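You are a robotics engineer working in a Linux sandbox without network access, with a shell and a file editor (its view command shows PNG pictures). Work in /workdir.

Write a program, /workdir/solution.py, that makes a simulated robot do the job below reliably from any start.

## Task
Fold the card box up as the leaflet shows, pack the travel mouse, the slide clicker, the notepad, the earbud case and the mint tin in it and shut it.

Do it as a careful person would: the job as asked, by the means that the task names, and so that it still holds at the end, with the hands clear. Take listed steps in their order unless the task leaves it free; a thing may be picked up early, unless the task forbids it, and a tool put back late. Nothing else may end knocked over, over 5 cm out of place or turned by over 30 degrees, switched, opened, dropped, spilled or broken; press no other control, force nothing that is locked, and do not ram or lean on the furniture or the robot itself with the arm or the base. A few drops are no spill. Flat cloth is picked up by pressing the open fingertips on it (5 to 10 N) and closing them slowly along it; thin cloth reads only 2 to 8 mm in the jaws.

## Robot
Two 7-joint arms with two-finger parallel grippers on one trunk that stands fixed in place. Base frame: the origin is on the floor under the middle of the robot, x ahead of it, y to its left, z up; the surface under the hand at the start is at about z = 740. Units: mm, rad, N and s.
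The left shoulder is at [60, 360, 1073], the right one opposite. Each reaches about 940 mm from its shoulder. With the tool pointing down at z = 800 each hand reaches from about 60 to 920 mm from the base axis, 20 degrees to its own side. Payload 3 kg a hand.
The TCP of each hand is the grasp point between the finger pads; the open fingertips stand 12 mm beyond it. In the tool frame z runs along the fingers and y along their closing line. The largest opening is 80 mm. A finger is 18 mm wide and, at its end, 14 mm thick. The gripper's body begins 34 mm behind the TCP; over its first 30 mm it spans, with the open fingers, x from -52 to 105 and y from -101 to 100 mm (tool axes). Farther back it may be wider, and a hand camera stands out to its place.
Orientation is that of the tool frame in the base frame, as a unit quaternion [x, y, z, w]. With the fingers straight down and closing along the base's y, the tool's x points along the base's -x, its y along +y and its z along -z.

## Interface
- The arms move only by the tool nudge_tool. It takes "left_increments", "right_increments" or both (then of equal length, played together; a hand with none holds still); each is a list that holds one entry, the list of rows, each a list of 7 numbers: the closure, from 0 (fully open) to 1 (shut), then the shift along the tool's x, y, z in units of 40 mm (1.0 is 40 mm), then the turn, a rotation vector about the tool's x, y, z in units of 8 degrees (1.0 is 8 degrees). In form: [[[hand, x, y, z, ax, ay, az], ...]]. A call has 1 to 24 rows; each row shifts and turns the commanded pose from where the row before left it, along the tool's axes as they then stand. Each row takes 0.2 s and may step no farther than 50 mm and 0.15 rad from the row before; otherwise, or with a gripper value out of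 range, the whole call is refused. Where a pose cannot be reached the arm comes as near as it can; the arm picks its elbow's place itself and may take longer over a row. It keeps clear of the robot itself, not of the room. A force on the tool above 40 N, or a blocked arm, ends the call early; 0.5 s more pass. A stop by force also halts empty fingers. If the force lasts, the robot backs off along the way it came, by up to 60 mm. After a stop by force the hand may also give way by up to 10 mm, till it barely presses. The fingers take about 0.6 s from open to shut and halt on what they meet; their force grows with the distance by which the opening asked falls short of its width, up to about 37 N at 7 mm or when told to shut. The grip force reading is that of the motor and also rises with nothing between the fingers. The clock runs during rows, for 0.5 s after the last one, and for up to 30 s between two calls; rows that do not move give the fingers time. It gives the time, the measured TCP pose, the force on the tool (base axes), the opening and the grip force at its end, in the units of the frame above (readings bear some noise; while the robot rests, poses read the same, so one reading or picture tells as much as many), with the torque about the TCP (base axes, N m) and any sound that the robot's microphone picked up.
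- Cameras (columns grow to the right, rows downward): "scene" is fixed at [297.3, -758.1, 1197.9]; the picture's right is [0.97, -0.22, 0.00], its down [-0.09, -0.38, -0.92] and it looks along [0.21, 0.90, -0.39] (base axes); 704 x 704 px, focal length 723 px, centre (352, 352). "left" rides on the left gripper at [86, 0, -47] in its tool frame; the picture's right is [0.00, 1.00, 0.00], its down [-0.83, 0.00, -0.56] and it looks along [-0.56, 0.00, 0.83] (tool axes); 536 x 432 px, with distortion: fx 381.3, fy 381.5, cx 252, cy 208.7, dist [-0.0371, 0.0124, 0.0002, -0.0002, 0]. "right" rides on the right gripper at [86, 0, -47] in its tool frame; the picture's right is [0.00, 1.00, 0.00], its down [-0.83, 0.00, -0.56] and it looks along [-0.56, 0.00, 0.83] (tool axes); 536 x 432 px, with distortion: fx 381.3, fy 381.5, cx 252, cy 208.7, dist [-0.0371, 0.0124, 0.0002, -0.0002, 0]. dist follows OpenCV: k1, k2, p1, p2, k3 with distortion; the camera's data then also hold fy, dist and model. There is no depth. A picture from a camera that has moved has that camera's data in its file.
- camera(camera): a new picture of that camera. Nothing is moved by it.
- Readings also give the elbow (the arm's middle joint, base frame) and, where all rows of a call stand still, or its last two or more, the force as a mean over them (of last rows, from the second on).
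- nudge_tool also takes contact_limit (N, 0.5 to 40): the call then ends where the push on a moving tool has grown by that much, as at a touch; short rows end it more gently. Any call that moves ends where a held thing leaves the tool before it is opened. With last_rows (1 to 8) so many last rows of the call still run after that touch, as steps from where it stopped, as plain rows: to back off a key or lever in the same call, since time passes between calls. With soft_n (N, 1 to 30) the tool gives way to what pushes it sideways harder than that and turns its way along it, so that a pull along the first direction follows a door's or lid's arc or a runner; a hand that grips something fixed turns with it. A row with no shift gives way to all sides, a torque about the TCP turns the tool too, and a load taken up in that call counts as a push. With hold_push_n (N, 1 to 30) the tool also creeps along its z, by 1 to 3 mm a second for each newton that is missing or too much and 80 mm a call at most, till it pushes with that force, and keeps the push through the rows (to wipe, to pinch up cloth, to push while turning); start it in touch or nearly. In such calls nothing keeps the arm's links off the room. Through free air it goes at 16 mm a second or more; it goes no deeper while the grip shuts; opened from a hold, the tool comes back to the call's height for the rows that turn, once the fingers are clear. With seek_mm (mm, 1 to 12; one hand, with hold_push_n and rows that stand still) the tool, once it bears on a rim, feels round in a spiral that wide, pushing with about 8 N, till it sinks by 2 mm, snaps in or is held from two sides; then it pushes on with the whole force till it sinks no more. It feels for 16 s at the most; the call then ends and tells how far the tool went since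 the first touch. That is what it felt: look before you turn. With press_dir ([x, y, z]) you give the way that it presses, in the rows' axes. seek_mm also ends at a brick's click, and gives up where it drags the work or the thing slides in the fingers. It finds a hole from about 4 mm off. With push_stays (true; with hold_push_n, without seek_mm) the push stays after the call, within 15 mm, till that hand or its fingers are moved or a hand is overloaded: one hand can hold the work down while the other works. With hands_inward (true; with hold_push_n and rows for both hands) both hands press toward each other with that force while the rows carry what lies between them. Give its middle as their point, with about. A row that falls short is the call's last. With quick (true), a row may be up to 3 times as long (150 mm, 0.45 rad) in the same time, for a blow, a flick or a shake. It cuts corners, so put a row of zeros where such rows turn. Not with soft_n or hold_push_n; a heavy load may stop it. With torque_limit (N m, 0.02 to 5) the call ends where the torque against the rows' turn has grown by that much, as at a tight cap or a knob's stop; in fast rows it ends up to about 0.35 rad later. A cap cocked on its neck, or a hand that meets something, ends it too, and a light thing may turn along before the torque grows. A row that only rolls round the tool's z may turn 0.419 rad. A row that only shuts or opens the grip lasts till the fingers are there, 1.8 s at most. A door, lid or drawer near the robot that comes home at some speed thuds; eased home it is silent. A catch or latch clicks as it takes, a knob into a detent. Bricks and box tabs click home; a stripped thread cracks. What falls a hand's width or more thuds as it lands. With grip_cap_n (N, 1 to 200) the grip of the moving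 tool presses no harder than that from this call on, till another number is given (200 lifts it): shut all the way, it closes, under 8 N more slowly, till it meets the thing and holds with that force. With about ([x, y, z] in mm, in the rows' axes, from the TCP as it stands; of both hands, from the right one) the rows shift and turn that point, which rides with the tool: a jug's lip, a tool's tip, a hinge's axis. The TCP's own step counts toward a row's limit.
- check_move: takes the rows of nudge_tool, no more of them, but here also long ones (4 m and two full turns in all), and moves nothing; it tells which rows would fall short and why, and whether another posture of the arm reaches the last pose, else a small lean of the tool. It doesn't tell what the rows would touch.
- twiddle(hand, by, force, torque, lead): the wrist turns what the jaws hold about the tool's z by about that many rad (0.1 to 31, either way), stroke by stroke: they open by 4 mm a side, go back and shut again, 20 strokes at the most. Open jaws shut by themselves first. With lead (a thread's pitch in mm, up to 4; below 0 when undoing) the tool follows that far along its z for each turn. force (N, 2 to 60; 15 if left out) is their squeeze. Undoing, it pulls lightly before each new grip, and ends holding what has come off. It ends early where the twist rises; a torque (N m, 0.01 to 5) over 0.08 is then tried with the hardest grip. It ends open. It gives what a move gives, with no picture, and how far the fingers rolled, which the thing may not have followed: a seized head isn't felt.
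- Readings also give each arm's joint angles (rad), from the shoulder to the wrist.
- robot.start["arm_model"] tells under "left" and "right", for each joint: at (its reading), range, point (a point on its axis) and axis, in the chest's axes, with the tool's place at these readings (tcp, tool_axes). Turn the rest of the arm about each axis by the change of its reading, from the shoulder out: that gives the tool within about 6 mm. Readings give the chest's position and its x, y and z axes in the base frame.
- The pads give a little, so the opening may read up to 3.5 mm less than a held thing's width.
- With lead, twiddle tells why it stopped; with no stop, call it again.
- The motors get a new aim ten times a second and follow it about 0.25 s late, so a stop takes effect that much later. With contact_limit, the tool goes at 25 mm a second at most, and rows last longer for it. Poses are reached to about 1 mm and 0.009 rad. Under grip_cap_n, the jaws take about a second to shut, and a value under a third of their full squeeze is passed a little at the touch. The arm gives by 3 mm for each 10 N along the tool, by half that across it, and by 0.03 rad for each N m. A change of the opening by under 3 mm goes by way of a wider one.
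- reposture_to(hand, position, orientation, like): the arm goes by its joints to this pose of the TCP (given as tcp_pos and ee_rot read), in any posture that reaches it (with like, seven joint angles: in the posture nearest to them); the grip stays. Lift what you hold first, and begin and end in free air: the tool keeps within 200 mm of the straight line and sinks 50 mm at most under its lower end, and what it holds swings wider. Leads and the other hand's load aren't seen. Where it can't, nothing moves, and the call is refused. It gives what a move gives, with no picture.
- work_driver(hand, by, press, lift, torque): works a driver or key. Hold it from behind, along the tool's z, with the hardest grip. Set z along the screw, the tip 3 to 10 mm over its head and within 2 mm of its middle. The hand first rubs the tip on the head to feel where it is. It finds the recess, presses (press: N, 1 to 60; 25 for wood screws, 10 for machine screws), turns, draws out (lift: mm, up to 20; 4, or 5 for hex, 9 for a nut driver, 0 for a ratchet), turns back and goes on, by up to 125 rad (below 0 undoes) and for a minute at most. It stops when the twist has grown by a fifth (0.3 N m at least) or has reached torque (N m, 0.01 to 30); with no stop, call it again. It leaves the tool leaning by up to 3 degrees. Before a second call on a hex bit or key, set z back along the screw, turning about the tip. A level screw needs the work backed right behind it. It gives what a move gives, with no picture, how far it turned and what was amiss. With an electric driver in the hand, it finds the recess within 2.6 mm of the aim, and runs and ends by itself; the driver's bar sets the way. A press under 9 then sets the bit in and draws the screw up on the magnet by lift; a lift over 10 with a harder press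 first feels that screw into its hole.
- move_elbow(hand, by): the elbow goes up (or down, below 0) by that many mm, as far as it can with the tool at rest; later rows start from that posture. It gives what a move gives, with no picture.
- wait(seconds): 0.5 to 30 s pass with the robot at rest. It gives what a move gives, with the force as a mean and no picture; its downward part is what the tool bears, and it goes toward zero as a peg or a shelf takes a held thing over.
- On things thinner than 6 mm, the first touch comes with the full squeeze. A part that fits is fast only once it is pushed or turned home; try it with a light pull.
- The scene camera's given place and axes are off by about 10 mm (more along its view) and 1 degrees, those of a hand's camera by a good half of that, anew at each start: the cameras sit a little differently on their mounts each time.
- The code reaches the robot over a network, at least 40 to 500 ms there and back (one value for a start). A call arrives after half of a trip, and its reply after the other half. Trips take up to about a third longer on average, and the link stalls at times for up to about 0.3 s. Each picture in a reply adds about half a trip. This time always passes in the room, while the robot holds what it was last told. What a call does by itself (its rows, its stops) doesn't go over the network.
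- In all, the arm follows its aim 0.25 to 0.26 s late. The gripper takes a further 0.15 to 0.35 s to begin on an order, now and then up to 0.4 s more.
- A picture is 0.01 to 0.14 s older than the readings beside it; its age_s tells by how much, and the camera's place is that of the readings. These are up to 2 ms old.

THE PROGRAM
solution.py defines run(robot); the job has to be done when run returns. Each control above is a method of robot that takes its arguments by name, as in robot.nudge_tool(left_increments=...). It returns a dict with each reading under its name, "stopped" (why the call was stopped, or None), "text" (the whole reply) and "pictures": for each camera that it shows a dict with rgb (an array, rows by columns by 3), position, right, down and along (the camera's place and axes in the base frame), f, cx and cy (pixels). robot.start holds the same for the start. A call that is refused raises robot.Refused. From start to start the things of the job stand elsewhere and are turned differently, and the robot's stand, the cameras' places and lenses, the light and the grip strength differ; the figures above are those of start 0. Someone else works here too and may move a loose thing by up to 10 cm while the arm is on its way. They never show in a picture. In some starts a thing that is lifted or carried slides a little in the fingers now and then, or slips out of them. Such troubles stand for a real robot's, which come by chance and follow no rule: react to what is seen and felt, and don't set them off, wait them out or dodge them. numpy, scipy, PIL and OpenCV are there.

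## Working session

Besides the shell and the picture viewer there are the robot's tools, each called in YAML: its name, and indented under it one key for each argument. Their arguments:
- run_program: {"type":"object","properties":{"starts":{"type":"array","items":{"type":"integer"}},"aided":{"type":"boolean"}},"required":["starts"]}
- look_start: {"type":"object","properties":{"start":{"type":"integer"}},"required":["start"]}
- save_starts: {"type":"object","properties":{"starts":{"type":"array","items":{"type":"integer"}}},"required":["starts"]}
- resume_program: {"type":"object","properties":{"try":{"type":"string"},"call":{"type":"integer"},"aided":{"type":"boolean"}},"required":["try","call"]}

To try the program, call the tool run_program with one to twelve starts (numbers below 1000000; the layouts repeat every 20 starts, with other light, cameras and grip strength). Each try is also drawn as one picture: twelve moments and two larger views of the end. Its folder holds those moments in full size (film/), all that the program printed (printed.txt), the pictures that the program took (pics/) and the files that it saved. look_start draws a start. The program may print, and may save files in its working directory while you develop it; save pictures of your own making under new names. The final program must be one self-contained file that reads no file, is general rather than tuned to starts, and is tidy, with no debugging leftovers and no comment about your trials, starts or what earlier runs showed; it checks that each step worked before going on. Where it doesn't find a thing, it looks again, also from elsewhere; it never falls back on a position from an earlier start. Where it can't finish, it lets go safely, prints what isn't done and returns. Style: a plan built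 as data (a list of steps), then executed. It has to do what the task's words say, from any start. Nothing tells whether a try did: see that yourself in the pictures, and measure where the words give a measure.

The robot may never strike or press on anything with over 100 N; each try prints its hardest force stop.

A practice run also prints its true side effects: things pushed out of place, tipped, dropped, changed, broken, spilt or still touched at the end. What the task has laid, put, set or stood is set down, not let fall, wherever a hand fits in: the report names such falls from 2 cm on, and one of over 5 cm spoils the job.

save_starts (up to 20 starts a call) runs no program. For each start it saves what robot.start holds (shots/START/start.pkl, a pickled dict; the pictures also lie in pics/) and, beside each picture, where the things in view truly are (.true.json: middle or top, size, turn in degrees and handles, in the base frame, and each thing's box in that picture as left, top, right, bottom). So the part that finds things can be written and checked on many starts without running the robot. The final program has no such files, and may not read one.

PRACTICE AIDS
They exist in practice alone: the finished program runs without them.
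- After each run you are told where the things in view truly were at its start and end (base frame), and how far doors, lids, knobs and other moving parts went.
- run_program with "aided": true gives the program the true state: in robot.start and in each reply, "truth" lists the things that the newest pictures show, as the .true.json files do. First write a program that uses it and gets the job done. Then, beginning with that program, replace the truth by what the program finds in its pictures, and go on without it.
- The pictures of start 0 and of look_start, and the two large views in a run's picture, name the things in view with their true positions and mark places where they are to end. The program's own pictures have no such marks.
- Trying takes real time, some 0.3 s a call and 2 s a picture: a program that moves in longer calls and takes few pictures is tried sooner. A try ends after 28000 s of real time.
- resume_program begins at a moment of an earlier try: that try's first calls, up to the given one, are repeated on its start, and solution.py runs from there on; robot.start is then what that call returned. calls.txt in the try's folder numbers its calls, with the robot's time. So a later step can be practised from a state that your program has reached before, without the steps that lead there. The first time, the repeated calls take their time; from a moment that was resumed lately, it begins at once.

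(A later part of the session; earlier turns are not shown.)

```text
truly, at the end (base frame, mm): card box middle [534.0, 226.0, 742.0], turned 1.0 degrees; travel mouse middle [456.0, -20.0, 754.0], turned 1.0 degrees; card box inside top [534.0, 228.0, 743.0], turned 1.0 degrees; slide clicker middle [491.0, -183.0, 749.0], turned 109.0 degrees; notepad middle [629.0, -151.0, 750.0], turned -101.0 degrees; earbud case middle [726.0, -125.0, 751.0], turned -173.0 degrees; mint tin middle [665.0, -5.0, 749.0], turned 152.0 degrees; blue bag roll middle [505.0, -275.0, 822.0], turned -90.0 degrees; card box left lid wing middle [420.0, 435.0, 742.0], turned to 0.6 degrees (shut 90.0, open 0.0); black bag roll middle [600.0, -275.0, 822.0], turned -90.0 degrees; card box lid flap middle [529.0, 530.0, 742.0], turned to 0.6 degrees (shut 90.0, open 0.0); card box lid middle [531.0, 433.0, 741.0], turned to 0.0 degrees (shut 90.0, open 0.0); card box left back ear middle [460.0, 306.0, 769.0], turned to 83.5 degrees (shut 90.0, open 0.0); rod middle [600.0, -364.0, 760.0], turned -90.0 degrees; card box back wall middle [532.0, 332.0, 742.0], turned to -0.0 degrees (shut 90.0, open 0.0); rod middle [600.0, -404.0, 760.0], turned -90.0 degrees
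truly, parts that move: card box back wall turns from 90 (shut) to 0 (open) degrees: -0 at the start, -1.8 to 4.1 on the way, -0 at the end; card box left side turns from 90 (shut) to 0 (open) degrees: 0 at the start, 0 to 141.1 on the way, 82.2 at the end; card box left back ear turns from 90 (shut) to 0 (open) degrees: 0 at the start, -0.4 to 147.9 on the way, 83.5 at the end; card box front wall turns from 90 (shut) to 0 (open) degrees: -0 at the start, -0.3 to 91.8 on the way, 51.3 at the end; card box right side turns from 90 (shut) to 0 (open) degrees: 0 at the start, 0 to 145.2 on the way, 84.9 at the end; card box right back ear turns from 90 (shut) to 0 (open) degrees: 0 at the start, -20.5 to 147.6 on the way, 83.4 at the end; card box wall top turns from 90 (shut) to 0 (open) degrees: -0 at the start, -17.8 to 50.2 on the way, 1.3 at the end; card box left front ear turns from 90 (shut) to 0 (open) degrees: -0 at the start, -10.5 to 148.9 on the way, 85 at the end
33
10 roll the inner wall in call 229 t=479 box [522 181   0]
   ! 237 roll_front:1173 row 5 (right hand): the held thing left the tool; the commanded 
HITCH 243 [('roll_front', 1176)]
    . 243  box 1,3,2,-0,0 FW90 wt40 iw118 nfe90 ffe90 L(2,240,15 F-4,0,24 g80) R(1,-72,42 F-1,8,18 g17)
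roll the inner wall in: the inner wall has not turned down
  see#26  0.78 0.87 0.76 0.78 0.98 0.68 moved [1 3 0] FW=54 (51) | FW51 wt23 iw67 nfe85 ffe85
10 roll the inner wall in call 252 t=522 box [524 184   0]
   ! 260 roll_front:1173 row 3 (right hand): the force on the tool passed its limit at 43
HITCH 260 [('roll_front', 1173), ('go', 210), ('play', 167)]
    . 260  box 3,10,2,-0,0 FW63 wt29 iw70 L(2,240,15 F-0,1,4 g80) R(4,-67,77 F0,-2,3 g45)
roll the inner wall in: stopped in row 3 (right hand): the force on the tool passed its limit at 43 N (the readings are from after the stop); the commanded pose is now the measured one
  see#27  0.98 0.77 0.75 0.78 0.98 0.67 moved [ 3 10  0] FW=54 (51) | FW51 wt23 iw67
10 roll the inner wall in call 267 t=553 box [526 194   0]
   ! 275 roll_front:1173 row 3 (right hand): the force on the tool passed its limit at 45
HITCH 275 [('roll_front', 1173), ('go', 210), ('play', 167)]
    . 275  box 2,10,2,-0,0 FW67 wt30 L(1,242,15 F-1,0,4 g80) R(3,-67,77 F-0,-3,6 g45)
roll the inner wall in: stopped in row 3 (right hand): the force on the tool passed its limit at 45 N (the readings are from after the stop); the commanded pose is now the measured one
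  see#28  0.98 0.77 0.75 0.77 0.98 0.66 moved [ 2 10  0] FW=53 (51) | FW51 wt23
10 roll the inner wall in call 283 t=586 box [528 204   1]
   ! 291 roll_front:1173 row 3 (right hand): the force on the tool passed its limit at 44
HITCH 291 [('roll_front', 1173), ('go', 210), ('play', 167)]
    . 291  box 4,11,1,0,0 FW63 wt30 L(3,242,15 F-0,1,6 g80) R(7,-70,76 F-4,-7,14 g40)
roll the inner wall in: stopped in row 3 (right hand): the force on the tool passed its limit at 44 N (the readings are from after the stop); the commanded pose is now the measured one
  see#29  0.98 0.78 0.76 0.78 0.98 0.67 moved [ 4 11  0] FW=53 (51) | FW51 wt23
10 roll the inner wall in call 298 t=616 box [531 215   1]
HITCH 310 [('roll_front', 1176)]
    . 310  box 3,2,3,0,1 FW77 wt-7 iw126 l3 nfe89 ffe89 L(2,241,15 F-2,1,19 g80) R(2,-71,43 F-1,9,17 g44)
roll the inner wall in: the inner wall has not turned down
UNDONE ['roll the inner wall in']
end t=652 real 754 table 740.2 FW51 iw74 ns82 nfe85 nbe84 fs85 ffe85 fbe83

start 3: the program ran to its end; ended at 214 s after 100 calls; force stops 5, the hardest at 40 N; side effects: none; picture: runs/064_start3/film.png
truly, at the start (base frame, mm): card box middle [519.0, 117.0, 741.0], turned 23.0 degrees; travel mouse middle [457.0, -170.0, 754.0], turned -70.0 degrees; card box inside top [519.0, 119.0, 743.0], turned 23.0 degrees; slide clicker middle [628.0, -242.0, 749.0], turned 111.0 degrees; notepad middle [514.0, -264.0, 750.0], turned 79.0 degrees; earbud case middle [683.0, -330.0, 751.0], turned -70.0 degrees; mint tin middle [629.0, -139.0, 749.0], turned 54.0 degrees; blue bag roll middle [455.0, -425.0, 822.0], turned -90.0 degrees; black bag roll middle [550.0, -425.0, 822.0], turned -90.0 degrees; card box front wall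 middle [561.0, 19.0, 741.0], turned to -0.0 degrees (shut 90.0, open 0.0); card box wall top middle [572.0, -6.0, 741.0], turned to 0.0 degrees (shut 90.0, open 0.0); card box left side middle [408.0, 70.0, 741.0], turned to 0.0 degrees (shut 90.0, open 0.0); card box right side middle [631.0, 165.0, 741.0], turned to 0.0 degrees (shut 90.0, open 0.0); card box back wall middle [478.0, 215.0, 741.0], turned to -0.0 degrees (shut 90.0, open 0.0); card box inner wall middle [583.0, -31.0, 741.0], turned to 0.0 degrees (shut 90.0, open 0.0); card box left front ear middle [450.0, -29.0, 741.0], turned to -0.0 degrees (shut 90.0, open 0.0)
truly, at the end (base frame, mm): card box middle [495.0, 117.0, 742.0], turned 12.0 degrees; travel mouse middle [457.0, -170.0, 754.0], turned -70.0 degrees; card box inside top [495.0, 119.0, 743.0], turned 12.0 degrees; slide clicker middle [628.0, -242.0, 749.0], turned 111.0 degrees; notepad middle [514.0, -264.0, 750.0], turned 79.0 degrees; earbud case middle [683.0, -330.0, 751.0], turned -70.0 degrees; mint tin middle [629.0, -139.0, 749.0], turned 54.0 degrees; blue bag roll middle [455.0, -425.0, 822.0], turned -90.0 degrees; card box lid flap middle [432.0, 414.0, 742.0], turned to 0.1 degrees (shut 90.0, open 0.0); black bag roll middle [550.0, -425.0, 822.0], turned -90.0 degrees; card box lid middle [452.0, 320.0, 741.0], turned to 0.0 degrees (shut 90.0, open 0.0); card box right lid wing middle [560.0, 346.0, 742.0], turned to 0.3 degrees (shut 90.0, open 0.0); green bag roll middle [645.0, -425.0, 822.0], turned -90.0 degrees; card box left lid wing middle [343.0, 300.0, 742.0], turned to 0.3 degrees (shut 90.0, open 0.0); card box left front ear middle [399.0, -13.0, 742.0], turned to 0.0 degrees (shut 90.0, open 0.0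); card box inner wall middle [529.0, -41.0, 742.0], turned to 0.0 degrees (shut 90.0, open 0.0)
truly, parts that move: card box front wall turns from 90 (shut) to 0 (open) degrees: -0 at the start, -0.1 to -0 on the way, -0 at the end; card box wall top turns from 90 (shut) to 0 (open) degrees: 0 at the start, 0 to 0.6 on the way, 0.6 at the end; card box left side turns from 90 (shut) to 0 (open) degrees: 0 at the start, 0 to 0 on the way, 0 at the end; card box right side turns from 90 (shut) to 0 (open) degrees: 0 at the start, 0 to 0 on the way, 0 at the end; card box back wall turns from 90 (shut) to 0 (open) degrees: -0 at the start, -0.1 to -0 on the way, -0 at the end; card box inner wall turns from 90 (shut) to 0 (open) degrees: 0 at the start, 0 to 0 on the way, 0 at the end; card box left front ear turns from 90 (shut) to 0 (open) degrees: -0 at the start, -0 to -0 on the way, 0 at the end; card box right front ear turns from 90 (shut) to 0 (open) degrees: -0 at the start, -0 to 0.1 on the way, 0.1 at the end
ce on the tool passed its limit at 40 N (the readings are from after the stop); the commanded pose is now the measured one
  see#13  0.10 0.11 0.11 0.13 0.96 0.96 0.92 0.65 moved [57  0 23] ns=-1 (0) | 
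1 raise the near side call 43 t=83 box [518 117  23]
  see#14  0.98 moved [0 0 0] | 
   ! 50 carry:902 row 4 (left hand): the force on the tool passed its limit at 40 
HITCH 50 [('lift_near_side', 1043), ('slide_blank', 959), ('carry', 902)]
    . 50  box 52,-0,2,20,0  L(-15,186,15 F-0,0,0 g80) R(86,-104,15 F-0,-1,0 g80)
raise the near side: stopped in row 4 (left hand): the force on the tool passed its limit at 40 N (the readings are from after the stop); the commanded pose is now the measured one
  see#15  0.11 0.11 0.10 0.11 0.95 0.95 0.92 0.67 moved [52 -1 20] ns=0 (0) | 
1 raise the near side call 57 t=116 box [513 116  20]
  see#16  0.97 moved [0 0 0] | 
   ! 65 carry:902 row 7 (left hand): the force on the tool passed its limit at 40 
HITCH 65 [('lift_near_side', 1043), ('slide_blank', 959), ('carry', 902)]
    . 65  box 37,1,2,14,0  L(-9,194,15 F-1,-0,4 g80) R(55,-110,15 F-0,-0,0 g80)
raise the near side: stopped in row 7 (left hand): the force on the tool passed its limit at 40 N (the readings are from after the stop); the commanded pose is now the measured one
  see#17  0.16 0.16 0.16 0.90 moved [37  1 14] ns=30 (0) | 
1 raise the near side call 72 t=150 box [498 117  14]
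  see#18  0.91 moved [0 0 0] | 
   ! 81 carry:902 row 3 (left hand): the force on the tool passed its limit at 40 
HITCH 81 [('lift_near_side', 1043), ('slide_blank', 959), ('carry', 902)]
    . 81  box 35,-0,2,13,0  L(-7,195,16 F1,1,1 g80) R(61,-106,15 F-1,-0,-0 g80)
raise the near side: stopped in row 3 (left hand): the force on the tool passed its limit at 40 N (the readings are from after the stop); the commanded pose is now the measured one
  see#19  0.48 0.21 0.32 0.68 0.92 0.97 0.92 0.68 moved [35  0 13] ns=-0 (0) | 
1 raise the near side call 88 t=185 box [496 117  13]
  see#20  0.97 moved [0 0 0] | 
   ! 96 carry:902 row 3 (left hand): the force on the tool passed its limit at 40 
HITCH 96 [('lift_near_side', 1043), ('slide_blank', 959), ('carry', 902)]
    . 96  box 34,0,2,12,0  L(-7,196,15 F-2,-1,9 g80) R(55,-107,15 F1,-0,2 g80)
raise the near side: stopped in row 3 (left hand): the force on the tool passed its limit at 40 N (the readings are from after the stop); the commanded pose is now the measured one
UNDONE ['raise the near side']
end t=214 real 210 table 740.3

start 5: the program ran to its end; ended at 503 s after 224 calls; force stops 0; side effects: none; picture: runs/064_start5/film.png
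truly, at the start (base frame, mm): card box middle [403.0, 244.0, 741.0], turned 1.0 degrees; travel mouse middle [349.0, -58.0, 754.0], turned -131.0 degrees; card box inside top [403.0, 246.0, 743.0], turned 1.0 degrees; slide clicker middle [423.0, -198.0, 749.0], turned -30.0 degrees; notepad middle [573.0, -110.0, 750.0], turned 119.0 degrees; earbud case middle [481.0, -22.0, 751.0], turned -95.0 degrees; mint tin middle [587.0, -233.0, 749.0], turned -98.0 degrees; green bag roll middle [545.0, -325.0, 822.0], turned -90.0 degrees; card box right side middle [524.0, 246.0, 741.0], turned to 0.0 degrees (shut 90.0, open 0.0); box leaflet middle [723.0, 274.0, 873.0], turned -94.0 degrees; card box right back ear middle [522.0, 352.0, 741.0], turned to 0.0 degrees (shut 90.0, open 0.0); card box right front ear middle [526.0, 139.0, 741.0], turned to -0.0 degrees (shut 90.0, open 0.0); black bag roll middle [450.0, -325.0, 822.0], turned -90.0 degrees; card box back wall middle [401.0, 351.0, 741.0], turned to -0.0 degrees (shut 90.0, open 0.0); card box front wall middle [405.0, 138.0, 741.0], turned to -0.0 degrees (shut 90.0, open 0.0); card box wall top middle [405.0, 110.0, 741.0], turned to -0.0 degrees (shut 90.0, open 0.0)
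truly, at the end (base frame, mm): card box middle [402.0, 206.0, 742.0], turned -1.0 degrees; travel mouse middle [349.0, -58.0, 754.0], turned -131.0 degrees; card box inside top [402.0, 207.0, 743.0], turned -1.0 degrees; slide clicker middle [423.0, -198.0, 749.0], turned -30.0 degrees; notepad middle [573.0, -110.0, 750.0], turned 119.0 degrees; earbud case middle [481.0, -22.0, 751.0], turned -95.0 degrees; mint tin middle [587.0, -233.0, 749.0], turned -98.0 degrees; blue bag roll middle [355.0, -325.0, 822.0], turned -90.0 degrees; black bag roll middle [450.0, -325.0, 822.0], turned -90.0 degrees; green bag roll middle [545.0, -325.0, 822.0], turned -90.0 degrees; card box lid flap middle [406.0, 509.0, 742.0], turned to 0.3 degrees (shut 90.0, open 0.0); card box lid middle [404.0, 413.0, 741.0], turned to 0.1 degrees (shut 90.0, open 0.0); rod middle [450.0, -414.0, 760.0], turned -90.0 degrees; card box right lid wing middle [515.0, 415.0, 742.0], turned to 0.5 degrees (shut 90.0, open 0.0); card box left lid wing middle [293.0, 417.0, 742.0], turned to 0.4 degrees (shut 90.0, open 0.0); rod middle [450.0, -454.0, 760.0], turned -90.0 degrees
truly, parts that move: card box right side turns from 90 (shut) to 0 (open) degrees: 0 at the start, 0 to 145.8 on the way, 85.6 at the end; card box right back ear turns from 90 (shut) to 0 (open) degrees: 0 at the start, -22 to 148.4 on the way, 85.3 at the end; card box right front ear turns from 90 (shut) to 0 (open) degrees: -0 at the start, -21.7 to 148.8 on the way, 85.6 at the end; card box back wall turns from 90 (shut) to 0 (open) degrees: -0 at the start, -1.2 to 0.1 on the way, -0.1 at the end; card box front wall turns from 90 (shut) to 0 (open) degrees: -0 at the start, -0.4 to 0.7 on the way, 0.5 at the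 end; card box wall top turns from 90 (shut) to 0 (open) degrees: -0 at the start, -0.2 to 0.5 on the way, -0.1 at the end; card box right lid wing turns from 90 (shut) to 0 (open) degrees: 0 at the start, 0 to 0.6 on the way, 0.5 at the end; card box inner wall turns from 90 (shut) to 0 (open) degrees: -0 at the start, -0 to 0.3 on the way, 0.1 at the end
t by 20.0 mm and 0.087 rad)
HITCH 190 [('turn_ear', 1098), ('__enter__', 141), ('held_down', 879)]
    . 190  box -1,1,2,-0,0  L(-91,120,97 F1,-0,-0 g40)
turn the near back ear in: a pose is out of reach
  see#23  0.98 moved [0 0 0] | 
8 turn the near back ear in call 196 t=443 box [402 205  -1]
   ! 197 held_down:879  (row 15: joint 4 at its end (1 is at the shoulder); short by 6.0 mm and 0.035 rad)
   ! 198 held_down:879  (row 1: joint 4 at its end (1 is at the shoulder); short by 8.0 mm and 0.052 rad)
   ! 199 held_down:879  (row 1: joint 4 at its end (1 is at the shoulder); short by 16.0 mm and 0.105 rad)
   ! 200 held_down:879  (row 1: joint 4 at its end (1 is at the shoulder); short by 18.0 mm and 0.087 rad)
HITCH 200 [('turn_ear', 1098), ('__enter__', 141), ('held_down', 879)]
    . 200  box -0,1,2,-0,0  L(-93,120,95 F-1,1,1 g40)
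turn the near back ear in: a pose is out of reach
   ! 201 clear_hands:1574  (row 2: joint 4 at its end (1 is at the shoulder); short by 10.0 mm and 0.0 rad)
  see#24  0.98 moved [0 0 0] | 
8 turn the near back ear in call 207 t=464 box [403 205  -1]
   ! 208 held_down:879  (row 15: joint 4 at its end (1 is at the shoulder); short by 7.0 mm and 0.052 rad)
   ! 209 held_down:879  (row 1: joint 4 at its end (1 is at the shoulder); short by 8.0 mm and 0.052 rad)
   ! 210 held_down:879  (row 1: joint 4 at its end (1 is at the shoulder); short by 17.0 mm and 0.122 rad)
   ! 211 held_down:879  (row 1: joint 4 at its end (1 is at the shoulder); short by 21.0 mm and 0.087 rad)
HITCH 211 [('turn_ear', 1098), ('__enter__', 141), ('held_down', 879)]
    . 211  box -1,1,2,-0,0  L(-91,120,98 F1,-0,-0 g40)
turn the near back ear in: a pose is out of reach
  see#25  0.98 moved [0 0 0] | 
8 turn the near back ear in call 217 t=486 box [403 206  -1]
   ! 218 held_down:879  (row 15: joint 4 at its end (1 is at the shoulder); short by 6.0 mm and 0.035 rad)
   ! 219 held_down:879  (row 1: joint 4 at its end (1 is at the shoulder); short by 8.0 mm and 0.052 rad)
   ! 220 held_down:879  (row 1: joint 4 at its end (1 is at the shoulder); short by 17.0 mm and 0.105 rad)
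   ! 221 held_down:879  (row 1: joint 4 at its end (1 is at the shoulder); short by 20.0 mm and 0.087 rad)
HITCH 221 [('turn_ear', 1098), ('__enter__', 141), ('held_down', 879)]
    . 221  box -1,0,2,-0,0  L(-92,118,97 F-0,1,0 g40)
turn the near back ear in: a pose is out of reach
UNDONE ['turn the near back ear in']
end t=503 real 490 table 740.3 ns84 nfe86 nbe-4 fs86 ffe86 fbe85

start 6: the program ran to its end; ended at 418 s after 219 calls; force stops 5, the hardest at 40 N; side effects: none; picture: runs/064_start6/film.png
truly, at the start (base frame, mm): card box middle [469.0, 188.0, 741.0], turned -5.0 degrees; travel mouse middle [541.0, -193.0, 754.0], turned 93.0 degrees; card box inside top [470.0, 190.0, 743.0], turned -5.0 degrees; slide clicker middle [371.0, -218.0, 749.0], turned 165.0 degrees; notepad middle [664.0, -99.0, 750.0], turned -86.0 degrees; earbud case middle [319.0, -42.0, 751.0], turned 59.0 degrees; mint tin middle [422.0, -87.0, 749.0], turned 124.0 degrees; green bag roll middle [545.0, -325.0, 822.0], turned -90.0 degrees; black bag roll middle [450.0, -325.0, 822.0], turned -90.0 degrees; box leaflet middle [714.0, 194.0, 873.0], turned -93.0 degrees; blue bag roll middle [355.0, -325.0, 822.0], turned -90.0 degrees; card box right side middle [590.0, 178.0, 741.0], turned to 0.0 degrees (shut 90.0, open 0.0); card box right back ear middle [599.0, 283.0, 741.0], turned to 0.0 degrees (shut 90.0, open 0.0); rod middle [450.0, -414.0, 760.0], turned -90.0 degrees; card box right front ear middle [581.0, 71.0, 741.0], turned to -0.0 degrees (shut 90.0, open 0.0); card box back wall middle [478.0, 294.0, 741.0], turned to -0.0 degrees (shut 90.0, open 0.0)
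truly, at the end (base frame, mm): card box middle [390.0, 209.0, 742.0], turned -3.0 degrees; travel mouse middle [541.0, -193.0, 754.0], turned 93.0 degrees; card box inside top [390.0, 210.0, 743.0], turned -3.0 degrees; slide clicker middle [371.0, -218.0, 749.0], turned 165.0 degrees; notepad middle [664.0, -99.0, 750.0], turned -86.0 degrees; earbud case middle [319.0, -42.0, 751.0], turned 59.0 degrees; mint tin middle [422.0, -87.0, 749.0], turned 124.0 degrees; blue bag roll middle [355.0, -325.0, 822.0], turned -90.0 degrees; black bag roll middle [450.0, -325.0, 822.0], turned -90.0 degrees; green bag roll middle [545.0, -325.0, 822.0], turned -90.0 degrees; card box lid flap middle [408.0, 512.0, 742.0], turned to 0.6 degrees (shut 90.0, open 0.0); card box lid middle [402.0, 416.0, 741.0], turned to 0.0 degrees (shut 90.0, open 0.0); rod middle [450.0, -414.0, 760.0], turned -90.0 degrees; card box right lid wing middle [513.0, 412.0, 742.0], turned to 0.4 degrees (shut 90.0, open 0.0); card box left lid wing middle [292.0, 425.0, 742.0], turned to 0.6 degrees (shut 90.0, open 0.0); rod middle [450.0, -454.0, 760.0], turned -90.0 degrees
truly, parts that move: card box right side turns from 90 (shut) to 0 (open) degrees: 0 at the start, 0 to 0.1 on the way, 0.1 at the end; card box right back ear turns from 90 (shut) to 0 (open) degrees: 0 at the start, 0 to 0 on the way, -0 at the end; card box right front ear turns from 90 (shut) to 0 (open) degrees: -0 at the start, -0 to 0.1 on the way, 0.1 at the end; card box back wall turns from 90 (shut) to 0 (open) degrees: -0 at the start, -0.1 to -0 on the way, -0 at the end; card box right lid wing turns from 90 (shut) to 0 (open) degrees: 0 at the start, 0 to 0.4 on the way, 0.4 at the end; card box front wall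 turns from 90 (shut) to 0 (open) degrees: -0 at the start, -0.1 to -0 on the way, -0 at the end; card box left back ear turns from 90 (shut) to 0 (open) degrees: 0 at the start, 0 to 0.1 on the way, 0 at the end; card box lid turns from 90 (shut) to 0 (open) degrees: 0 at the start, 0 to 0.1 on the way, 0 at the end
ol passed its limit at 40 N (the readings are from after the stop); the commanded pose is now the measured one
  see#59  0.99 0.99 0.93 0.71 moved [  7 -16   0] ns=-0 (0) | 
1 raise the near side call 157 t=275 box [468 190  -5]
  see#60  0.99 moved [0 0 0] | 
   ! 166 carry:902 row 10 (left hand): the force on the tool passed its limit at 40
HITCH 166 [('lift_near_side', 1043), ('slide_blank', 959), ('carry', 902)]
    . 166  box 52,1,2,-4,0  L(42,202,15 F-0,-0,2 g80) R(35,-108,15 F0,0,0 g80)
raise the near side: stopped in row 10 (left hand): the force on the tool passed its limit at 40 N (the readings are from after the stop); the commanded pose is now the measured one
  see#61  0.11 0.11 0.11 0.32 0.99 0.99 0.96 0.64 moved [51  0 -4] ns=-0 (0) | 
1 raise the near side call 173 t=313 box [411 206  -5]
  see#62  0.99 moved [0 0 0] | 
   ! 182 carry:902 row 2 (left hand): the force on the tool passed its limit at 40 
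HITCH 182 [('lift_near_side', 1043), ('slide_blank', 959), ('carry', 902)]
    . 182  box 44,2,2,-5,0  L(60,201,15 F0,0,0 g80) R(37,-108,15 F-0,-0,0 g80)
raise the near side: stopped in row 2 (left hand): the force on the tool passed its limit at 40 N (the readings are from after the stop); the commanded pose is now the measured one
  see#63  0.10 0.10 0.09 0.30 0.99 0.99 0.94 0.65 moved [43  1 -5] ns=-0 (0) | 
1 raise the near side call 190 t=351 box [403 207  -5]
  see#64  0.99 moved [0 0 0] | 
   ! 198 carry:902 row 5 (left hand): the force on the tool passed its limit at 40 
HITCH 198 [('lift_near_side', 1043), ('slide_blank', 959), ('carry', 902)]
    . 198  box 33,0,2,-4,0  L(42,199,15 F-1,1,2 g80) R(27,-108,15 F0,0,1 g80)
raise the near side: stopped in row 5 (left hand): the force on the tool passed its limit at 40 N (the readings are from after the stop); the commanded pose is now the measured one
  see#65  0.10 0.11 0.11 0.33 0.97 0.97 0.94 0.65 moved [32  0 -4] ns=1 (0) | 
1 raise the near side call 206 t=387 box [392 208  -4]
  see#66  0.94 moved [0 1 0] | 
   ! 214 carry:902 row 3 (left hand): the force on the tool passed its limit at 40 
HITCH 214 [('lift_near_side', 1043), ('slide_blank', 959), ('carry', 902)]
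    . 214  box 30,1,2,-3,0  L(44,201,15 F-0,2,6 g80) R(24,-110,15 F-1,0,0 g80)
raise the near side: stopped in row 3 (left hand): the force on the tool passed its limit at 40 N (the readings are from after the stop); the commanded pose is now the measured one
UNDONE ['raise the near side']
end t=418 real 367 table 740.2

start 9: the program ran to its end; ended at 196 s after 94 calls; force stops 5, the hardest at 40 N; side effects: none; picture: runs/064_start9/film.png
truly, at the start (base frame, mm): card box middle [511.0, 232.0, 741.0], turned 30.0 degrees; travel mouse middle [440.0, -66.0, 754.0], turned 73.0 degrees; card box inside top [510.0, 234.0, 743.0], turned 30.0 degrees; slide clicker middle [630.0, -68.0, 749.0], turned 24.0 degrees; notepad middle [509.0, -196.0, 750.0], turned -55.0 degrees; earbud case middle [711.0, -244.0, 751.0], turned -139.0 degrees; mint tin middle [602.0, -227.0, 749.0], turned -158.0 degrees; black bag roll middle [550.0, -325.0, 822.0], turned -90.0 degrees; blue bag roll middle [455.0, -325.0, 822.0], turned -90.0 degrees; green bag roll middle [645.0, -325.0, 822.0], turned -90.0 degrees; card box back wall middle [458.0, 325.0, 741.0], turned to -0.0 degrees (shut 90.0, open 0.0); rod middle [550.0, -414.0, 760.0], turned -90.0 degrees; card box left side middle [406.0, 172.0, 741.0], turned to 0.0 degrees (shut 90.0, open 0.0); card box front wall middle [564.0, 140.0, 741.0], turned to -0.0 degrees (shut 90.0, open 0.0); card box right side middle [616.0, 293.0, 741.0], turned to 0.0 degrees (shut 90.0, open 0.0); card box left back ear middle [353.0, 264.0, 741.0], turned to 0.0 degrees (shut 90.0, open 0.0)
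truly, at the end (base frame, mm): card box middle [493.0, 233.0, 742.0], turned 20.0 degrees; travel mouse middle [440.0, -66.0, 754.0], turned 73.0 degrees; card box inside top [492.0, 234.0, 743.0], turned 20.0 degrees; slide clicker middle [630.0, -68.0, 749.0], turned 24.0 degrees; notepad middle [509.0, -196.0, 750.0], turned -55.0 degrees; earbud case middle [711.0, -244.0, 751.0], turned -139.0 degrees; mint tin middle [602.0, -227.0, 749.0], turned -158.0 degrees; blue bag roll middle [455.0, -325.0, 822.0], turned -90.0 degrees; black bag roll middle [550.0, -325.0, 822.0], turned -90.0 degrees; card box lid flap middle [391.0, 519.0, 742.0], turned to 0.2 degrees (shut 90.0, open 0.0); card box lid middle [423.0, 428.0, 741.0], turned to 0.0 degrees (shut 90.0, open 0.0); card box right lid wing middle [527.0, 468.0, 742.0], turned to 0.2 degrees (shut 90.0, open 0.0); card box left lid wing middle [318.0, 394.0, 742.0], turned to 0.3 degrees (shut 90.0, open 0.0); green bag roll middle [645.0, -325.0, 822.0], turned -90.0 degrees; card box back wall middle [457.0, 333.0, 742.0], turned to -0.0 degrees (shut 90.0, open 0.0); rod middle [550.0, -414.0, 760.0], turned -90.0 degrees
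truly, parts that move: card box back wall turns from 90 (shut) to 0 (open) degrees: -0 at the start, -0 to -0 on the way, -0 at the end; card box left side turns from 90 (shut) to 0 (open) degrees: 0 at the start, 0 to 0 on the way, 0 at the end; card box front wall turns from 90 (shut) to 0 (open) degrees: -0 at the start, -0.1 to -0 on the way, -0 at the end; card box right side turns from 90 (shut) to 0 (open) degrees: 0 at the start, 0 to 0 on the way, 0 at the end; card box left back ear turns from 90 (shut) to 0 (open) degrees: 0 at the start, 0 to 0 on the way, 0 at the end; card box wall top turns from 90 (shut) to 0 (open) degrees: -0 at the start, -0 to 0.6 on the way, 0.6 at the end; card box right back ear turns from 90 (shut) to 0 (open) degrees: 0 at the start, 0 to 0 on the way, 0 at the end; card box left front ear turns from 90 (shut) to 0 (open) degrees: -0 at the start, -0 to 0.1 on the way, 0.1 at the end
assed its limit at 40 N (the readings are from after the stop); the commanded pose is now the measured one
  see#12  0.10 0.10 0.09 0.08 0.91 0.91 0.91 0.61 moved [45  0 29] ns=0 (0) | 
1 raise the near side call 42 t=77 box [508 232  29]
  see#13  0.94 moved [0 0 0] | 
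   ! 49 carry:902 row 3 (left hand): the force on the tool passed its limit at 40 
HITCH 49 [('lift_near_side', 1043), ('slide_blank', 959), ('carry', 902)]
    . 49  box 43,-1,2,27,0  L(-48,177,15 F0,0,0 g80) R(93,-99,15 F-1,1,0 g80)
raise the near side: stopped in row 3 (left hand): the force on the tool passed its limit at 40 N (the readings are from after the stop); the commanded pose is now the measured one
  see#14  0.07 0.06 0.06 0.06 0.90 0.90 0.90 0.71 moved [42 -1 27] ns=-0 (0) | 
1 raise the near side call 55 t=106 box [505 232  27]
  see#15  0.96 moved [0 0 0] | 
   ! 62 carry:902 row 5 (left hand): the force on the tool passed its limit at 40 
HITCH 62 [('lift_near_side', 1043), ('slide_blank', 959), ('carry', 902)]
    . 62  box 35,0,2,23,0  L(-39,186,15 F-1,0,2 g80) R(74,-103,15 F-1,0,1 g80)
raise the near side: stopped in row 5 (left hand): the force on the tool passed its limit at 40 N (the readings are from after the stop); the commanded pose is now the measured one
  see#16  0.07 0.06 0.07 0.06 0.91 0.92 0.91 0.67 moved [34  1 23] ns=0 (0) | 
1 raise the near side call 69 t=137 box [497 232  23]
  see#17  0.93 moved [0 0 0] | 
   ! 77 carry:902 row 3 (left hand): the force on the tool passed its limit at 40 
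HITCH 77 [('lift_near_side', 1043), ('slide_blank', 959), ('carry', 902)]
    . 77  box 32,1,1,21,0  L(-40,187,15 F-1,-1,3 g80) R(75,-103,15 F-0,-0,2 g80)
raise the near side: stopped in row 3 (left hand): the force on the tool passed its limit at 40 N (the readings are from after the stop); the commanded pose is now the measured one
  see#18  0.07 0.07 0.06 0.07 0.92 0.92 0.91 0.68 moved [32  1 21] ns=1 (0) | 
1 raise the near side call 83 t=168 box [495 233  21]
  see#19  0.92 moved [0 0 0] | 
   ! 90 carry:902 row 4 (left hand): the force on the tool passed its limit at 40 
HITCH 90 [('lift_near_side', 1043), ('slide_blank', 959), ('carry', 902)]
    . 90  box 30,0,2,20,0  L(-35,187,15 F-0,-0,2 g80) R(68,-107,15 F0,-1,0 g80)
raise the near side: stopped in row 4 (left hand): the force on the tool passed its limit at 40 N (the readings are from after the stop); the commanded pose is now the measured one
UNDONE ['raise the near side']
end t=195 real 208 table 740.4

start 11: the program ran to its end; ended at 1319 s after 587 calls; force stops 6, the hardest at 48 N; side effects: none; picture: runs/064_start11/film.png
truly, at the start (base frame, mm): card box middle [546.0, 91.0, 741.0], turned -22.0 degrees; travel mouse middle [514.0, -208.0, 754.0], turned 92.0 degrees; card box inside top [546.0, 93.0, 743.0], turned -22.0 degrees; slide clicker middle [704.0, -172.0, 749.0], turned 70.0 degrees; notepad middle [488.0, -303.0, 750.0], turned 145.0 degrees; earbud case middle [655.0, -278.0, 751.0], turned -31.0 degrees; mint tin middle [767.0, -359.0, 749.0], turned 153.0 degrees; card box back wall middle [586.0, 190.0, 741.0], turned to -0.0 degrees (shut 90.0, open 0.0); blue bag roll middle [505.0, -475.0, 822.0], turned -90.0 degrees; card box left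 back ear middle [474.0, 235.0, 741.0], turned to 0.0 degrees (shut 90.0, open 0.0); card box left side middle [434.0, 137.0, 741.0], turned to 0.0 degrees (shut 90.0, open 0.0); card box right back ear middle [698.0, 144.0, 741.0], turned to 0.0 degrees (shut 90.0, open 0.0); card box lid middle [624.0, 283.0, 741.0], turned to 0.0 degrees (shut 90.0, open 0.0); card box right side middle [658.0, 46.0, 741.0], turned to 0.0 degrees (shut 90.0, open 0.0); card box front wall middle [506.0, -7.0, 741.0], turned to -0.0 degrees (shut 90.0, open 0.0); black bag roll middle [600.0, -475.0, 822.0], turned -90.0 degrees
truly, at the end (base frame, mm): card box middle [477.0, -13.0, 741.0], turned -5.0 degrees; travel mouse middle [423.0, -21.0, 757.0], turned 176.0 degrees; card box inside top [477.0, -11.0, 743.0], turned -5.0 degrees; slide clicker middle [461.0, 49.0, 752.0], turned 86.0 degrees; notepad middle [544.0, 32.0, 753.0], turned 86.0 degrees; earbud case middle [535.0, -34.0, 754.0], turned -4.0 degrees; mint tin middle [477.0, -25.0, 752.0], turned -94.0 degrees; card box wall top middle [470.0, -91.0, 791.0], turned to 76.4 degrees (shut 90.0, open 0.0); blue bag roll middle [505.0, -475.0, 822.0], turned -90.0 degrees; card box left front ear middle [402.0, -85.0, 767.0], turned to 89.6 degrees (shut 90.0, open 0.0); card box front wall middle [469.0, -94.0, 766.0], turned to 89.6 degrees (shut 90.0, open 0.0); card box inner wall middle [470.0, -87.0, 768.0], turned to 102.5 degrees (shut 90.0, open 0.0); black bag roll middle [600.0, -475.0, 822.0], turned -90.0 degrees; card box left side middle [381.0, -4.0, 766.0], turned to 88.9 degrees (shut 90.0, open 0.0); card box lid flap middle [493.0, 157.0, 934.0], turned to 48.9 degrees (shut 90.0, open 0.0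); card box right side middle [574.0, -22.0, 766.0], turned to 88.4 degrees (shut 90.0, open 0.0)
truly, parts that move: card box back wall turns from 90 (shut) to 0 (open) degrees: -0 at the start, -1.1 to 90.6 on the way, 78.5 at the end; card box left back ear turns from 90 (shut) to 0 (open) degrees: 0 at the start, -7.3 to 149.9 on the way, 88.7 at the end; card box left side turns from 90 (shut) to 0 (open) degrees: 0 at the start, 0 to 145.5 on the way, 88.9 at the end; card box right back ear turns from 90 (shut) to 0 (open) degrees: 0 at the start, -14.9 to 147.1 on the way, 88.6 at the end; card box lid turns from 90 (shut) to 0 (open) degrees: 0 at the start, -3.7 to 41.9 on the way, 29.8 at the end; card box right side turns from 90 (shut) to 0 (open) degrees: 0 at the start, 0 to 143.1 on the way, 88.4 at the end; card box front wall turns from 90 (shut) to 0 (open) degrees: -0 at the start, -1.1 to 91.3 on the way, 89.6 at the end; card box left lid wing turns from 90 (shut) to 0 (open) degrees: 0 at the start, 0 to 147.6 on the way, 87.3 at the end
d [1 0 0] bw=47 (45) | nbe86
   ! 528 shut_lid:1275 row 3 (left hand): the force on the tool passed its limit at 46 
HITCH 528 [('shut_lid', 1275), ('go', 210), ('play', 167)]
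    . 528  box -6,-3,1,0,0 bw90 l41 fbe90 fw76 L(9,68,93 F2,1,3 g80) R(-1,-102,42 F-1,-3,1 g80)
shut the lid: stopped in row 3 (left hand): the force on the tool passed its limit at 46 N (the readings are from after the stop); the commanded pose is now the measured one
  see#54  0.90 0.90 0.90 0.90 0.65 0.64 0.63 moved [-7 -5 -1] l=17 (20) | bw45 l20 nbe89 fbe85
22 shut the lid call 535 t=1183 box [499  -3  -3]
  see#55  0.90 0.58 0.90 0.75 0.20 0.73 0.72 moved [1 1 0] bw=48 (45) | nbe86
   ! 545 shut_lid:1275 row 3 (left hand): the force on the tool passed its limit at 46 
HITCH 545 [('shut_lid', 1275), ('go', 210), ('play', 167)]
    . 545  box -7,-4,1,0,0 bw90 l41 fbe90 L(8,67,93 F2,1,4 g80) R(-2,-102,42 F-0,-4,1 g80)
shut the lid: stopped in row 3 (left hand): the force on the tool passed its limit at 46 N (the readings are from after the stop); the commanded pose is now the measured one
  see#56  0.92 0.81 0.92 0.92 0.62 0.69 0.73 moved [-7 -5 -1] l=16 (21) | bw45 l21 nbe89 fbe85
22 shut the lid call 553 t=1230 box [493  -7  -4]
  see#57  0.87 0.57 0.87 0.77 0.51 0.72 0.72 moved [0 0 0] bw=48 (45) | nbe86
   ! 563 shut_lid:1275 row 3 (left hand): the force on the tool passed its limit at 48 
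HITCH 563 [('shut_lid', 1275), ('go', 210), ('play', 167)]
    . 563  box -7,-3,1,-0,0 wt78 iw102 bw90 l42 fbe90 fw74 L(5,66,94 F2,4,1 g80) R(-0,-102,44 F-2,-4,1 g80)
shut the lid: stopped in row 3 (left hand): the force on the tool passed its limit at 48 N (the readings are from after the stop); the commanded pose is now the measured one
  see#58  0.91 0.85 0.91 0.91 0.64 0.68 0.66 moved [-7 -3 -1] l=17 (21) | bw45 l21 nbe89 fbe85
22 shut the lid call 572 t=1279 box [486  -9  -5]
  see#59  0.88 0.67 0.79 0.78 0.09 0.69 0.68 moved [0 0 0] bw=47 (45) | nbe86
   ! 582 shut_lid:1275 row 3 (left hand): the force on the tool passed its limit at 48 
HITCH 582 [('shut_lid', 1275), ('go', 210), ('play', 167)]
    . 582  box -8,-2,1,-0,0 bw90 l42 fbe90 L(8,67,94 F2,3,2 g79) R(-1,-101,43 F-2,-4,2 g80)
shut the lid: stopped in row 3 (left hand): the force on the tool passed its limit at 48 N (the readings are from after the stop); the commanded pose is now the measured one
UNDONE ['shut the lid']
end t=1319 real 1299 table 740.2 FW90 wt76 iw102 bw78 l30 lf49 ns89 nfe90 nbe89 nw87 fs88 ffe90 fbe89 fw74

start 12: the program ran to its end; ended at 328 s after 203 calls; force stops 2, the hardest at 40 N; side effects: none; picture: runs/064_start12/film.png
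truly, at the start (base frame, mm): card box middle [441.0, 241.0, 741.0], turned 15.0 degrees; travel mouse middle [337.0, -82.0, 754.0], turned -136.0 degrees; card box inside top [441.0, 242.0, 743.0], turned 15.0 degrees; slide clicker middle [500.0, -197.0, 749.0], turned -113.0 degrees; notepad middle [504.0, 13.0, 750.0], turned 161.0 degrees; earbud case middle [408.0, 13.0, 751.0], turned 2.0 degrees; mint tin middle [294.0, 25.0, 749.0], turned -91.0 degrees; green bag roll middle [545.0, -275.0, 822.0], turned -90.0 degrees; black bag roll middle [450.0, -275.0, 822.0], turned -90.0 degrees; card box right side middle [559.0, 272.0, 741.0], turned to 0.0 degrees (shut 90.0, open 0.0); blue bag roll middle [355.0, -275.0, 822.0], turned -90.0 degrees; card box right back ear middle [532.0, 374.0, 741.0], turned to 0.0 degrees (shut 90.0, open 0.0); box leaflet middle [719.0, 136.0, 873.0], turned -97.0 degrees; card box right front ear middle [586.0, 168.0, 741.0], turned to -0.0 degrees (shut 90.0, open 0.0); card box back wall middle [414.0, 344.0, 741.0], turned to -0.0 degrees (shut 90.0, open 0.0); card box front wall middle [469.0, 138.0, 741.0], turned to -0.0 degrees (shut 90.0, open 0.0)
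truly, at the end (base frame, mm): card box middle [308.0, 254.0, 742.0], turned 0.0 degrees; travel mouse middle [337.0, -82.0, 754.0], turned -136.0 degrees; card box inside top [308.0, 256.0, 743.0], turned 0.0 degrees; slide clicker middle [500.0, -197.0, 749.0], turned -113.0 degrees; notepad middle [504.0, 13.0, 750.0], turned 161.0 degrees; earbud case middle [408.0, 13.0, 751.0], turned 2.0 degrees; mint tin middle [294.0, 25.0, 749.0], turned -91.0 degrees; card box left side middle [209.0, 254.0, 766.0], turned to 83.7 degrees (shut 90.0, open 0.0); card box left front ear middle [206.0, 147.0, 766.0], turned to -6.0 degrees (shut 90.0, open 0.0); card box left back ear middle [206.0, 360.0, 766.0], turned to -6.3 degrees (shut 90.0, open 0.0); card box front wall middle [308.0, 148.0, 742.0], turned to -0.1 degrees (shut 90.0, open 0.0); card box wall top middle [308.0, 120.0, 742.0], turned to 0.4 degrees (shut 90.0, open 0.0); card box inner wall middle [308.0, 92.0, 742.0], turned to -0.0 degrees (shut 90.0, open 0.0); card box back wall middle [309.0, 360.0, 742.0], turned to -0.0 degrees (shut 90.0, open 0.0); card box right side middle [424.0, 254.0, 756.0], turned to 36.9 degrees (shut 90.0, open 0.0); card box right front ear middle [424.0, 146.0, 756.0], turned to 0.4 degrees (shut 90.0, open 0.0)
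truly, parts that move: card box right side turns from 90 (shut) to 0 (open) degrees: 0 at the start, 0 to 72.2 on the way, 36.9 at the end; card box right back ear turns from 90 (shut) to 0 (open) degrees: 0 at the start, 0 to 0.1 on the way, 0 at the end; card box right front ear turns from 90 (shut) to 0 (open) degrees: -0 at the start, -0 to 0.5 on the way, 0.4 at the end; card box back wall turns from 90 (shut) to 0 (open) degrees: -0 at the start, -0.2 to 0.1 on the way, -0 at the end; card box front wall turns from 90 (shut) to 0 (open) degrees: -0 at the start, -0.1 to 0.2 on the way, -0.1 at the end; card box left side turns from 90 (shut) to 0 (open) degrees: 0 at the start, 0 to 144.8 on the way, 83.7 at the end; card box left back ear turns from 90 (shut) to 0 (open) degrees: 0 at the start, -6.3 to 0 on the way, -6.3 at the end; card box lid turns from 90 (shut) to 0 (open) degrees: 0 at the start, 0 to 0.1 on the way, 0 at the end
side: a pose is out of reach
   ! 179 clear_hands:1574  (row 1: the arm would meet the other arm; short by 8.0 mm and 0.0 rad)
   ! 180 clear_hands:1574  (row 1: the arm would meet the other arm; short by 8.0 mm and 0.0 rad)
   ! 181 clear_hands:1574  (row 1: the arm would meet the other arm; short by 9.0 mm and 0.0 rad)
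   ! 182 clear_hands:1574  (row 1: the arm would meet the other arm; short by 8.0 mm and 0.0 rad)
   ! 183 clear_hands:1574  (row 1: the arm would meet the other arm; short by 8.0 mm and 0.0 rad)
   ! 184 park:730  (row 1: the arm would meet the other arm; short by 45.0 mm and 0.0 rad)
   ! 185 park:730  (row 1: the arm would meet the other arm; short by 45.0 mm and 0.0 rad)
   ! 186 park:730  (row 1: the arm would meet the other arm; short by 45.0 mm and 0.0 rad)
   ! 187 park:730  (row 1: the arm would meet the other arm; short by 45.0 mm and 0.0 rad)
   ! 188 park:730  (row 1: the arm would meet the other arm; short by 44.0 mm and 0.0 rad)
   ! 189 park:730  (row 1: the arm would meet the other arm; short by 45.0 mm and 0.0 rad)
   ! 190 park:730  (row 1: the arm would meet the other arm; short by 45.0 mm and 0.0 rad)
   ! 191 park:730  (row 1: the arm would meet the other arm; short by 45.0 mm and 0.0 rad)
   ! 192 park:730  (row 1: the arm would meet the other arm; short by 44.0 mm and 0.0 rad)
   ! 193 park:730  (row 1: the arm would meet the other arm; short by 44.0 mm and 0.0 rad)
raise the far side: a pose is out of reach
   ! 194 clear_hands:1574  (row 1: the arm would meet the other arm; short by 8.0 mm and 0.0 rad)
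   ! 195 clear_hands:1574  (row 1: the arm would meet the other arm; short by 8.0 mm and 0.0 rad)
   ! 196 clear_hands:1574  (row 1: the arm would meet the other arm; short by 8.0 mm and 0.0 rad)
   ! 197 clear_hands:1574  (row 1: the arm would meet the other arm; short by 9.0 mm and 0.0 rad)
   ! 198 clear_hands:1574  (row 1: the arm would meet the other arm; short by 8.0 mm and 0.0 rad)
   ! 199 park:730  (row 1: the arm would meet the other arm; short by 45.0 mm and 0.0 rad)
   ! 200 park:730  (row 1: the arm would meet the other arm; short by 45.0 mm and 0.0 rad)
   ! 201 park:730  (row 1: the arm would meet the other arm; short by 45.0 mm and 0.0 rad)
   ! 202 park:730  (row 1: the arm would meet the other arm; short by 45.0 mm and 0.0 rad)
   ! 203 park:730  (row 1: the arm would meet the other arm; short by 44.0 mm and 0.0 rad)
UNDONE ['raise the far side']
end t=328 real 366 table 740.0 ns84 nfe-6 nbe-6 fs37

start 14: the program ran to its end; ended at 1398 s after 555 calls; force stops 5, the hardest at 48 N; side effects: none; picture: runs/064_start14/film.png
truly, at the start (base frame, mm): card box middle [583.0, 60.0, 741.0], turned 7.0 degrees; travel mouse middle [521.0, -212.0, 754.0], turned -141.0 degrees; card box inside top [582.0, 62.0, 743.0], turned 7.0 degrees; slide clicker middle [639.0, -374.0, 749.0], turned 56.0 degrees; notepad middle [619.0, -259.0, 750.0], turned 112.0 degrees; earbud case middle [711.0, -278.0, 751.0], turned -41.0 degrees; mint tin middle [721.0, -149.0, 749.0], turned -3.0 degrees; card box left side middle [462.0, 45.0, 741.0], turned to 0.0 degrees (shut 90.0, open 0.0); blue bag roll middle [555.0, -475.0, 822.0], turned -90.0 degrees; card box front wall middle [596.0, -45.0, 741.0], turned to -0.0 degrees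 (shut 90.0, open 0.0); card box left front ear middle [476.0, -61.0, 741.0], turned to -0.0 degrees (shut 90.0, open 0.0); card box back wall middle [569.0, 166.0, 741.0], turned to -0.0 degrees (shut 90.0, open 0.0); card box left back ear middle [449.0, 150.0, 741.0], turned to 0.0 degrees (shut 90.0, open 0.0); card box wall top middle [599.0, -73.0, 741.0], turned to -0.0 degrees (shut 90.0, open 0.0); card box inner wall middle [603.0, -100.0, 741.0], turned to 0.0 degrees (shut 90.0, open 0.0); card box right side middle [703.0, 76.0, 741.0], turned to 0.0 degrees (shut 90.0, open 0.0)
truly, at the end (base frame, mm): card box middle [531.0, -16.0, 741.0], turned -7.0 degrees; travel mouse middle [474.0, -23.0, 757.0], turned 174.0 degrees; card box inside top [531.0, -14.0, 743.0], turned -7.0 degrees; slide clicker middle [517.0, 46.0, 752.0], turned 83.0 degrees; notepad middle [601.0, 27.0, 753.0], turned 84.0 degrees; earbud case middle [588.0, -42.0, 754.0], turned -6.0 degrees; mint tin middle [531.0, -29.0, 752.0], turned 84.0 degrees; card box wall top middle [521.0, -94.0, 791.0], turned to 75.7 degrees (shut 90.0, open 0.0); card box left front ear middle [453.0, -85.0, 767.0], turned to 89.9 degrees (shut 90.0, open 0.0); blue bag roll middle [555.0, -475.0, 822.0], turned -90.0 degrees; card box front wall middle [520.0, -97.0, 766.0], turned to 89.6 degrees (shut 90.0, open 0.0); card box inner wall middle [521.0, -90.0, 768.0], turned to 103.2 degrees (shut 90.0, open 0.0); card box left side middle [434.0, -4.0, 766.0], turned to 88.4 degrees (shut 90.0, open 0.0); black bag roll middle [650.0, -475.0, 822.0], turned -90.0 degrees; card box lid flap middle [552.0, 152.0, 934.0], turned to 49.8 degrees (shut 90.0, open 0.0); card box right side middle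 [627.0, -28.0, 766.0], turned to 88.4 degrees (shut 90.0, open 0.0)
truly, parts that move: card box left side turns from 90 (shut) to 0 (open) degrees: 0 at the start, 0 to 138.5 on the way, 88.4 at the end; card box front wall turns from 90 (shut) to 0 (open) degrees: -0 at the start, -1.3 to 90.7 on the way, 89.6 at the end; card box left front ear turns from 90 (shut) to 0 (open) degrees: -0 at the start, -5.8 to 149.2 on the way, 89.9 at the end; card box back wall turns from 90 (shut) to 0 (open) degrees: -0 at the start, -2.3 to 90.6 on the way, 79.2 at the end; card box left back ear turns from 90 (shut) to 0 (open) degrees: 0 at the start, -0.8 to 148.5 on the way, 88.6 at the end; card box wall top turns from 90 (shut) to 0 (open) degrees: -0 at the start, -0.2 to 85.8 on the way, 75.7 at the end; card box inner wall turns from 90 (shut) to 0 (open) degrees: 0 at the start, 0 to 123.7 on the way, 103.2 at the end; card box right side turns from 90 (shut) to 0 (open) degrees: 0 at the start, 0 to 144.5 on the way, 88.4 at the end
ce on the tool passed its limit at 46 
HITCH 496 [('shut_lid', 1275), ('go', 210), ('play', 167)]
    . 496  box -5,-3,1,0,0 wt78 iw101 bw90 l41 nbe90 fbe90 fw77 L(6,68,94 F0,-0,3 g80) R(-0,-102,43 F-0,-4,1 g80)
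shut the lid: stopped in row 4 (left hand): the force on the tool passed its limit at 46 N (the readings are from after the stop); the commanded pose is now the measured one
  see#50  0.88 0.70 0.88 0.88 0.65 0.64 0.61 moved [-4 -6 -1] ERR [ 2.3  0.1 -0.5] l=17 (20) | bw45 l20 nbe89 nw77 fbe86
22 shut the lid call 504 t=1245 box [552   2  -3]
  see#51  0.86 0.68 0.69 0.66 0.50 0.70 0.69 moved [-2 -1  0] bw=47 (45) | nbe86
   ! 515 shut_lid:1275 row 4 (left hand): the force on the tool passed its limit at 43 
HITCH 515 [('shut_lid', 1275), ('go', 210), ('play', 167)]
    . 515  box -4,-5,1,-1,0 bw90 l41 fbe90 L(9,66,95 F0,1,3 g80) R(-0,-104,43 F0,-3,-1 g80)
shut the lid: stopped in row 4 (left hand): the force on the tool passed its limit at 43 N (the readings are from after the stop); the commanded pose is now the measured one
  see#52  0.81 0.67 0.81 0.81 0.56 0.64 0.60 moved [-3 -7 -2] ERR [ 2.5  0.2 -0.2] l=18 (21) | bw45 l21 nbe89 fbe86
22 shut the lid call 521 t=1296 box [546  -6  -5]
  see#53  0.89 0.65 0.74 0.77 0.48 0.71 0.70 moved [-2 -1  0] bw=46 (45) | nbe86
   ! 531 shut_lid:1275 row 4 (left hand): the force on the tool passed its limit at 42 
HITCH 531 [('shut_lid', 1275), ('go', 210), ('play', 167)]
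    . 531  box -6,-4,2,0,0 wt76 iw102 bw90 l41 fbe90 fw75 L(7,67,95 F-0,3,5 g80) R(1,-102,44 F0,-3,-2 g80)
shut the lid: stopped in row 4 (left hand): the force on the tool passed its limit at 42 N (the readings are from after the stop); the commanded pose is now the measured one
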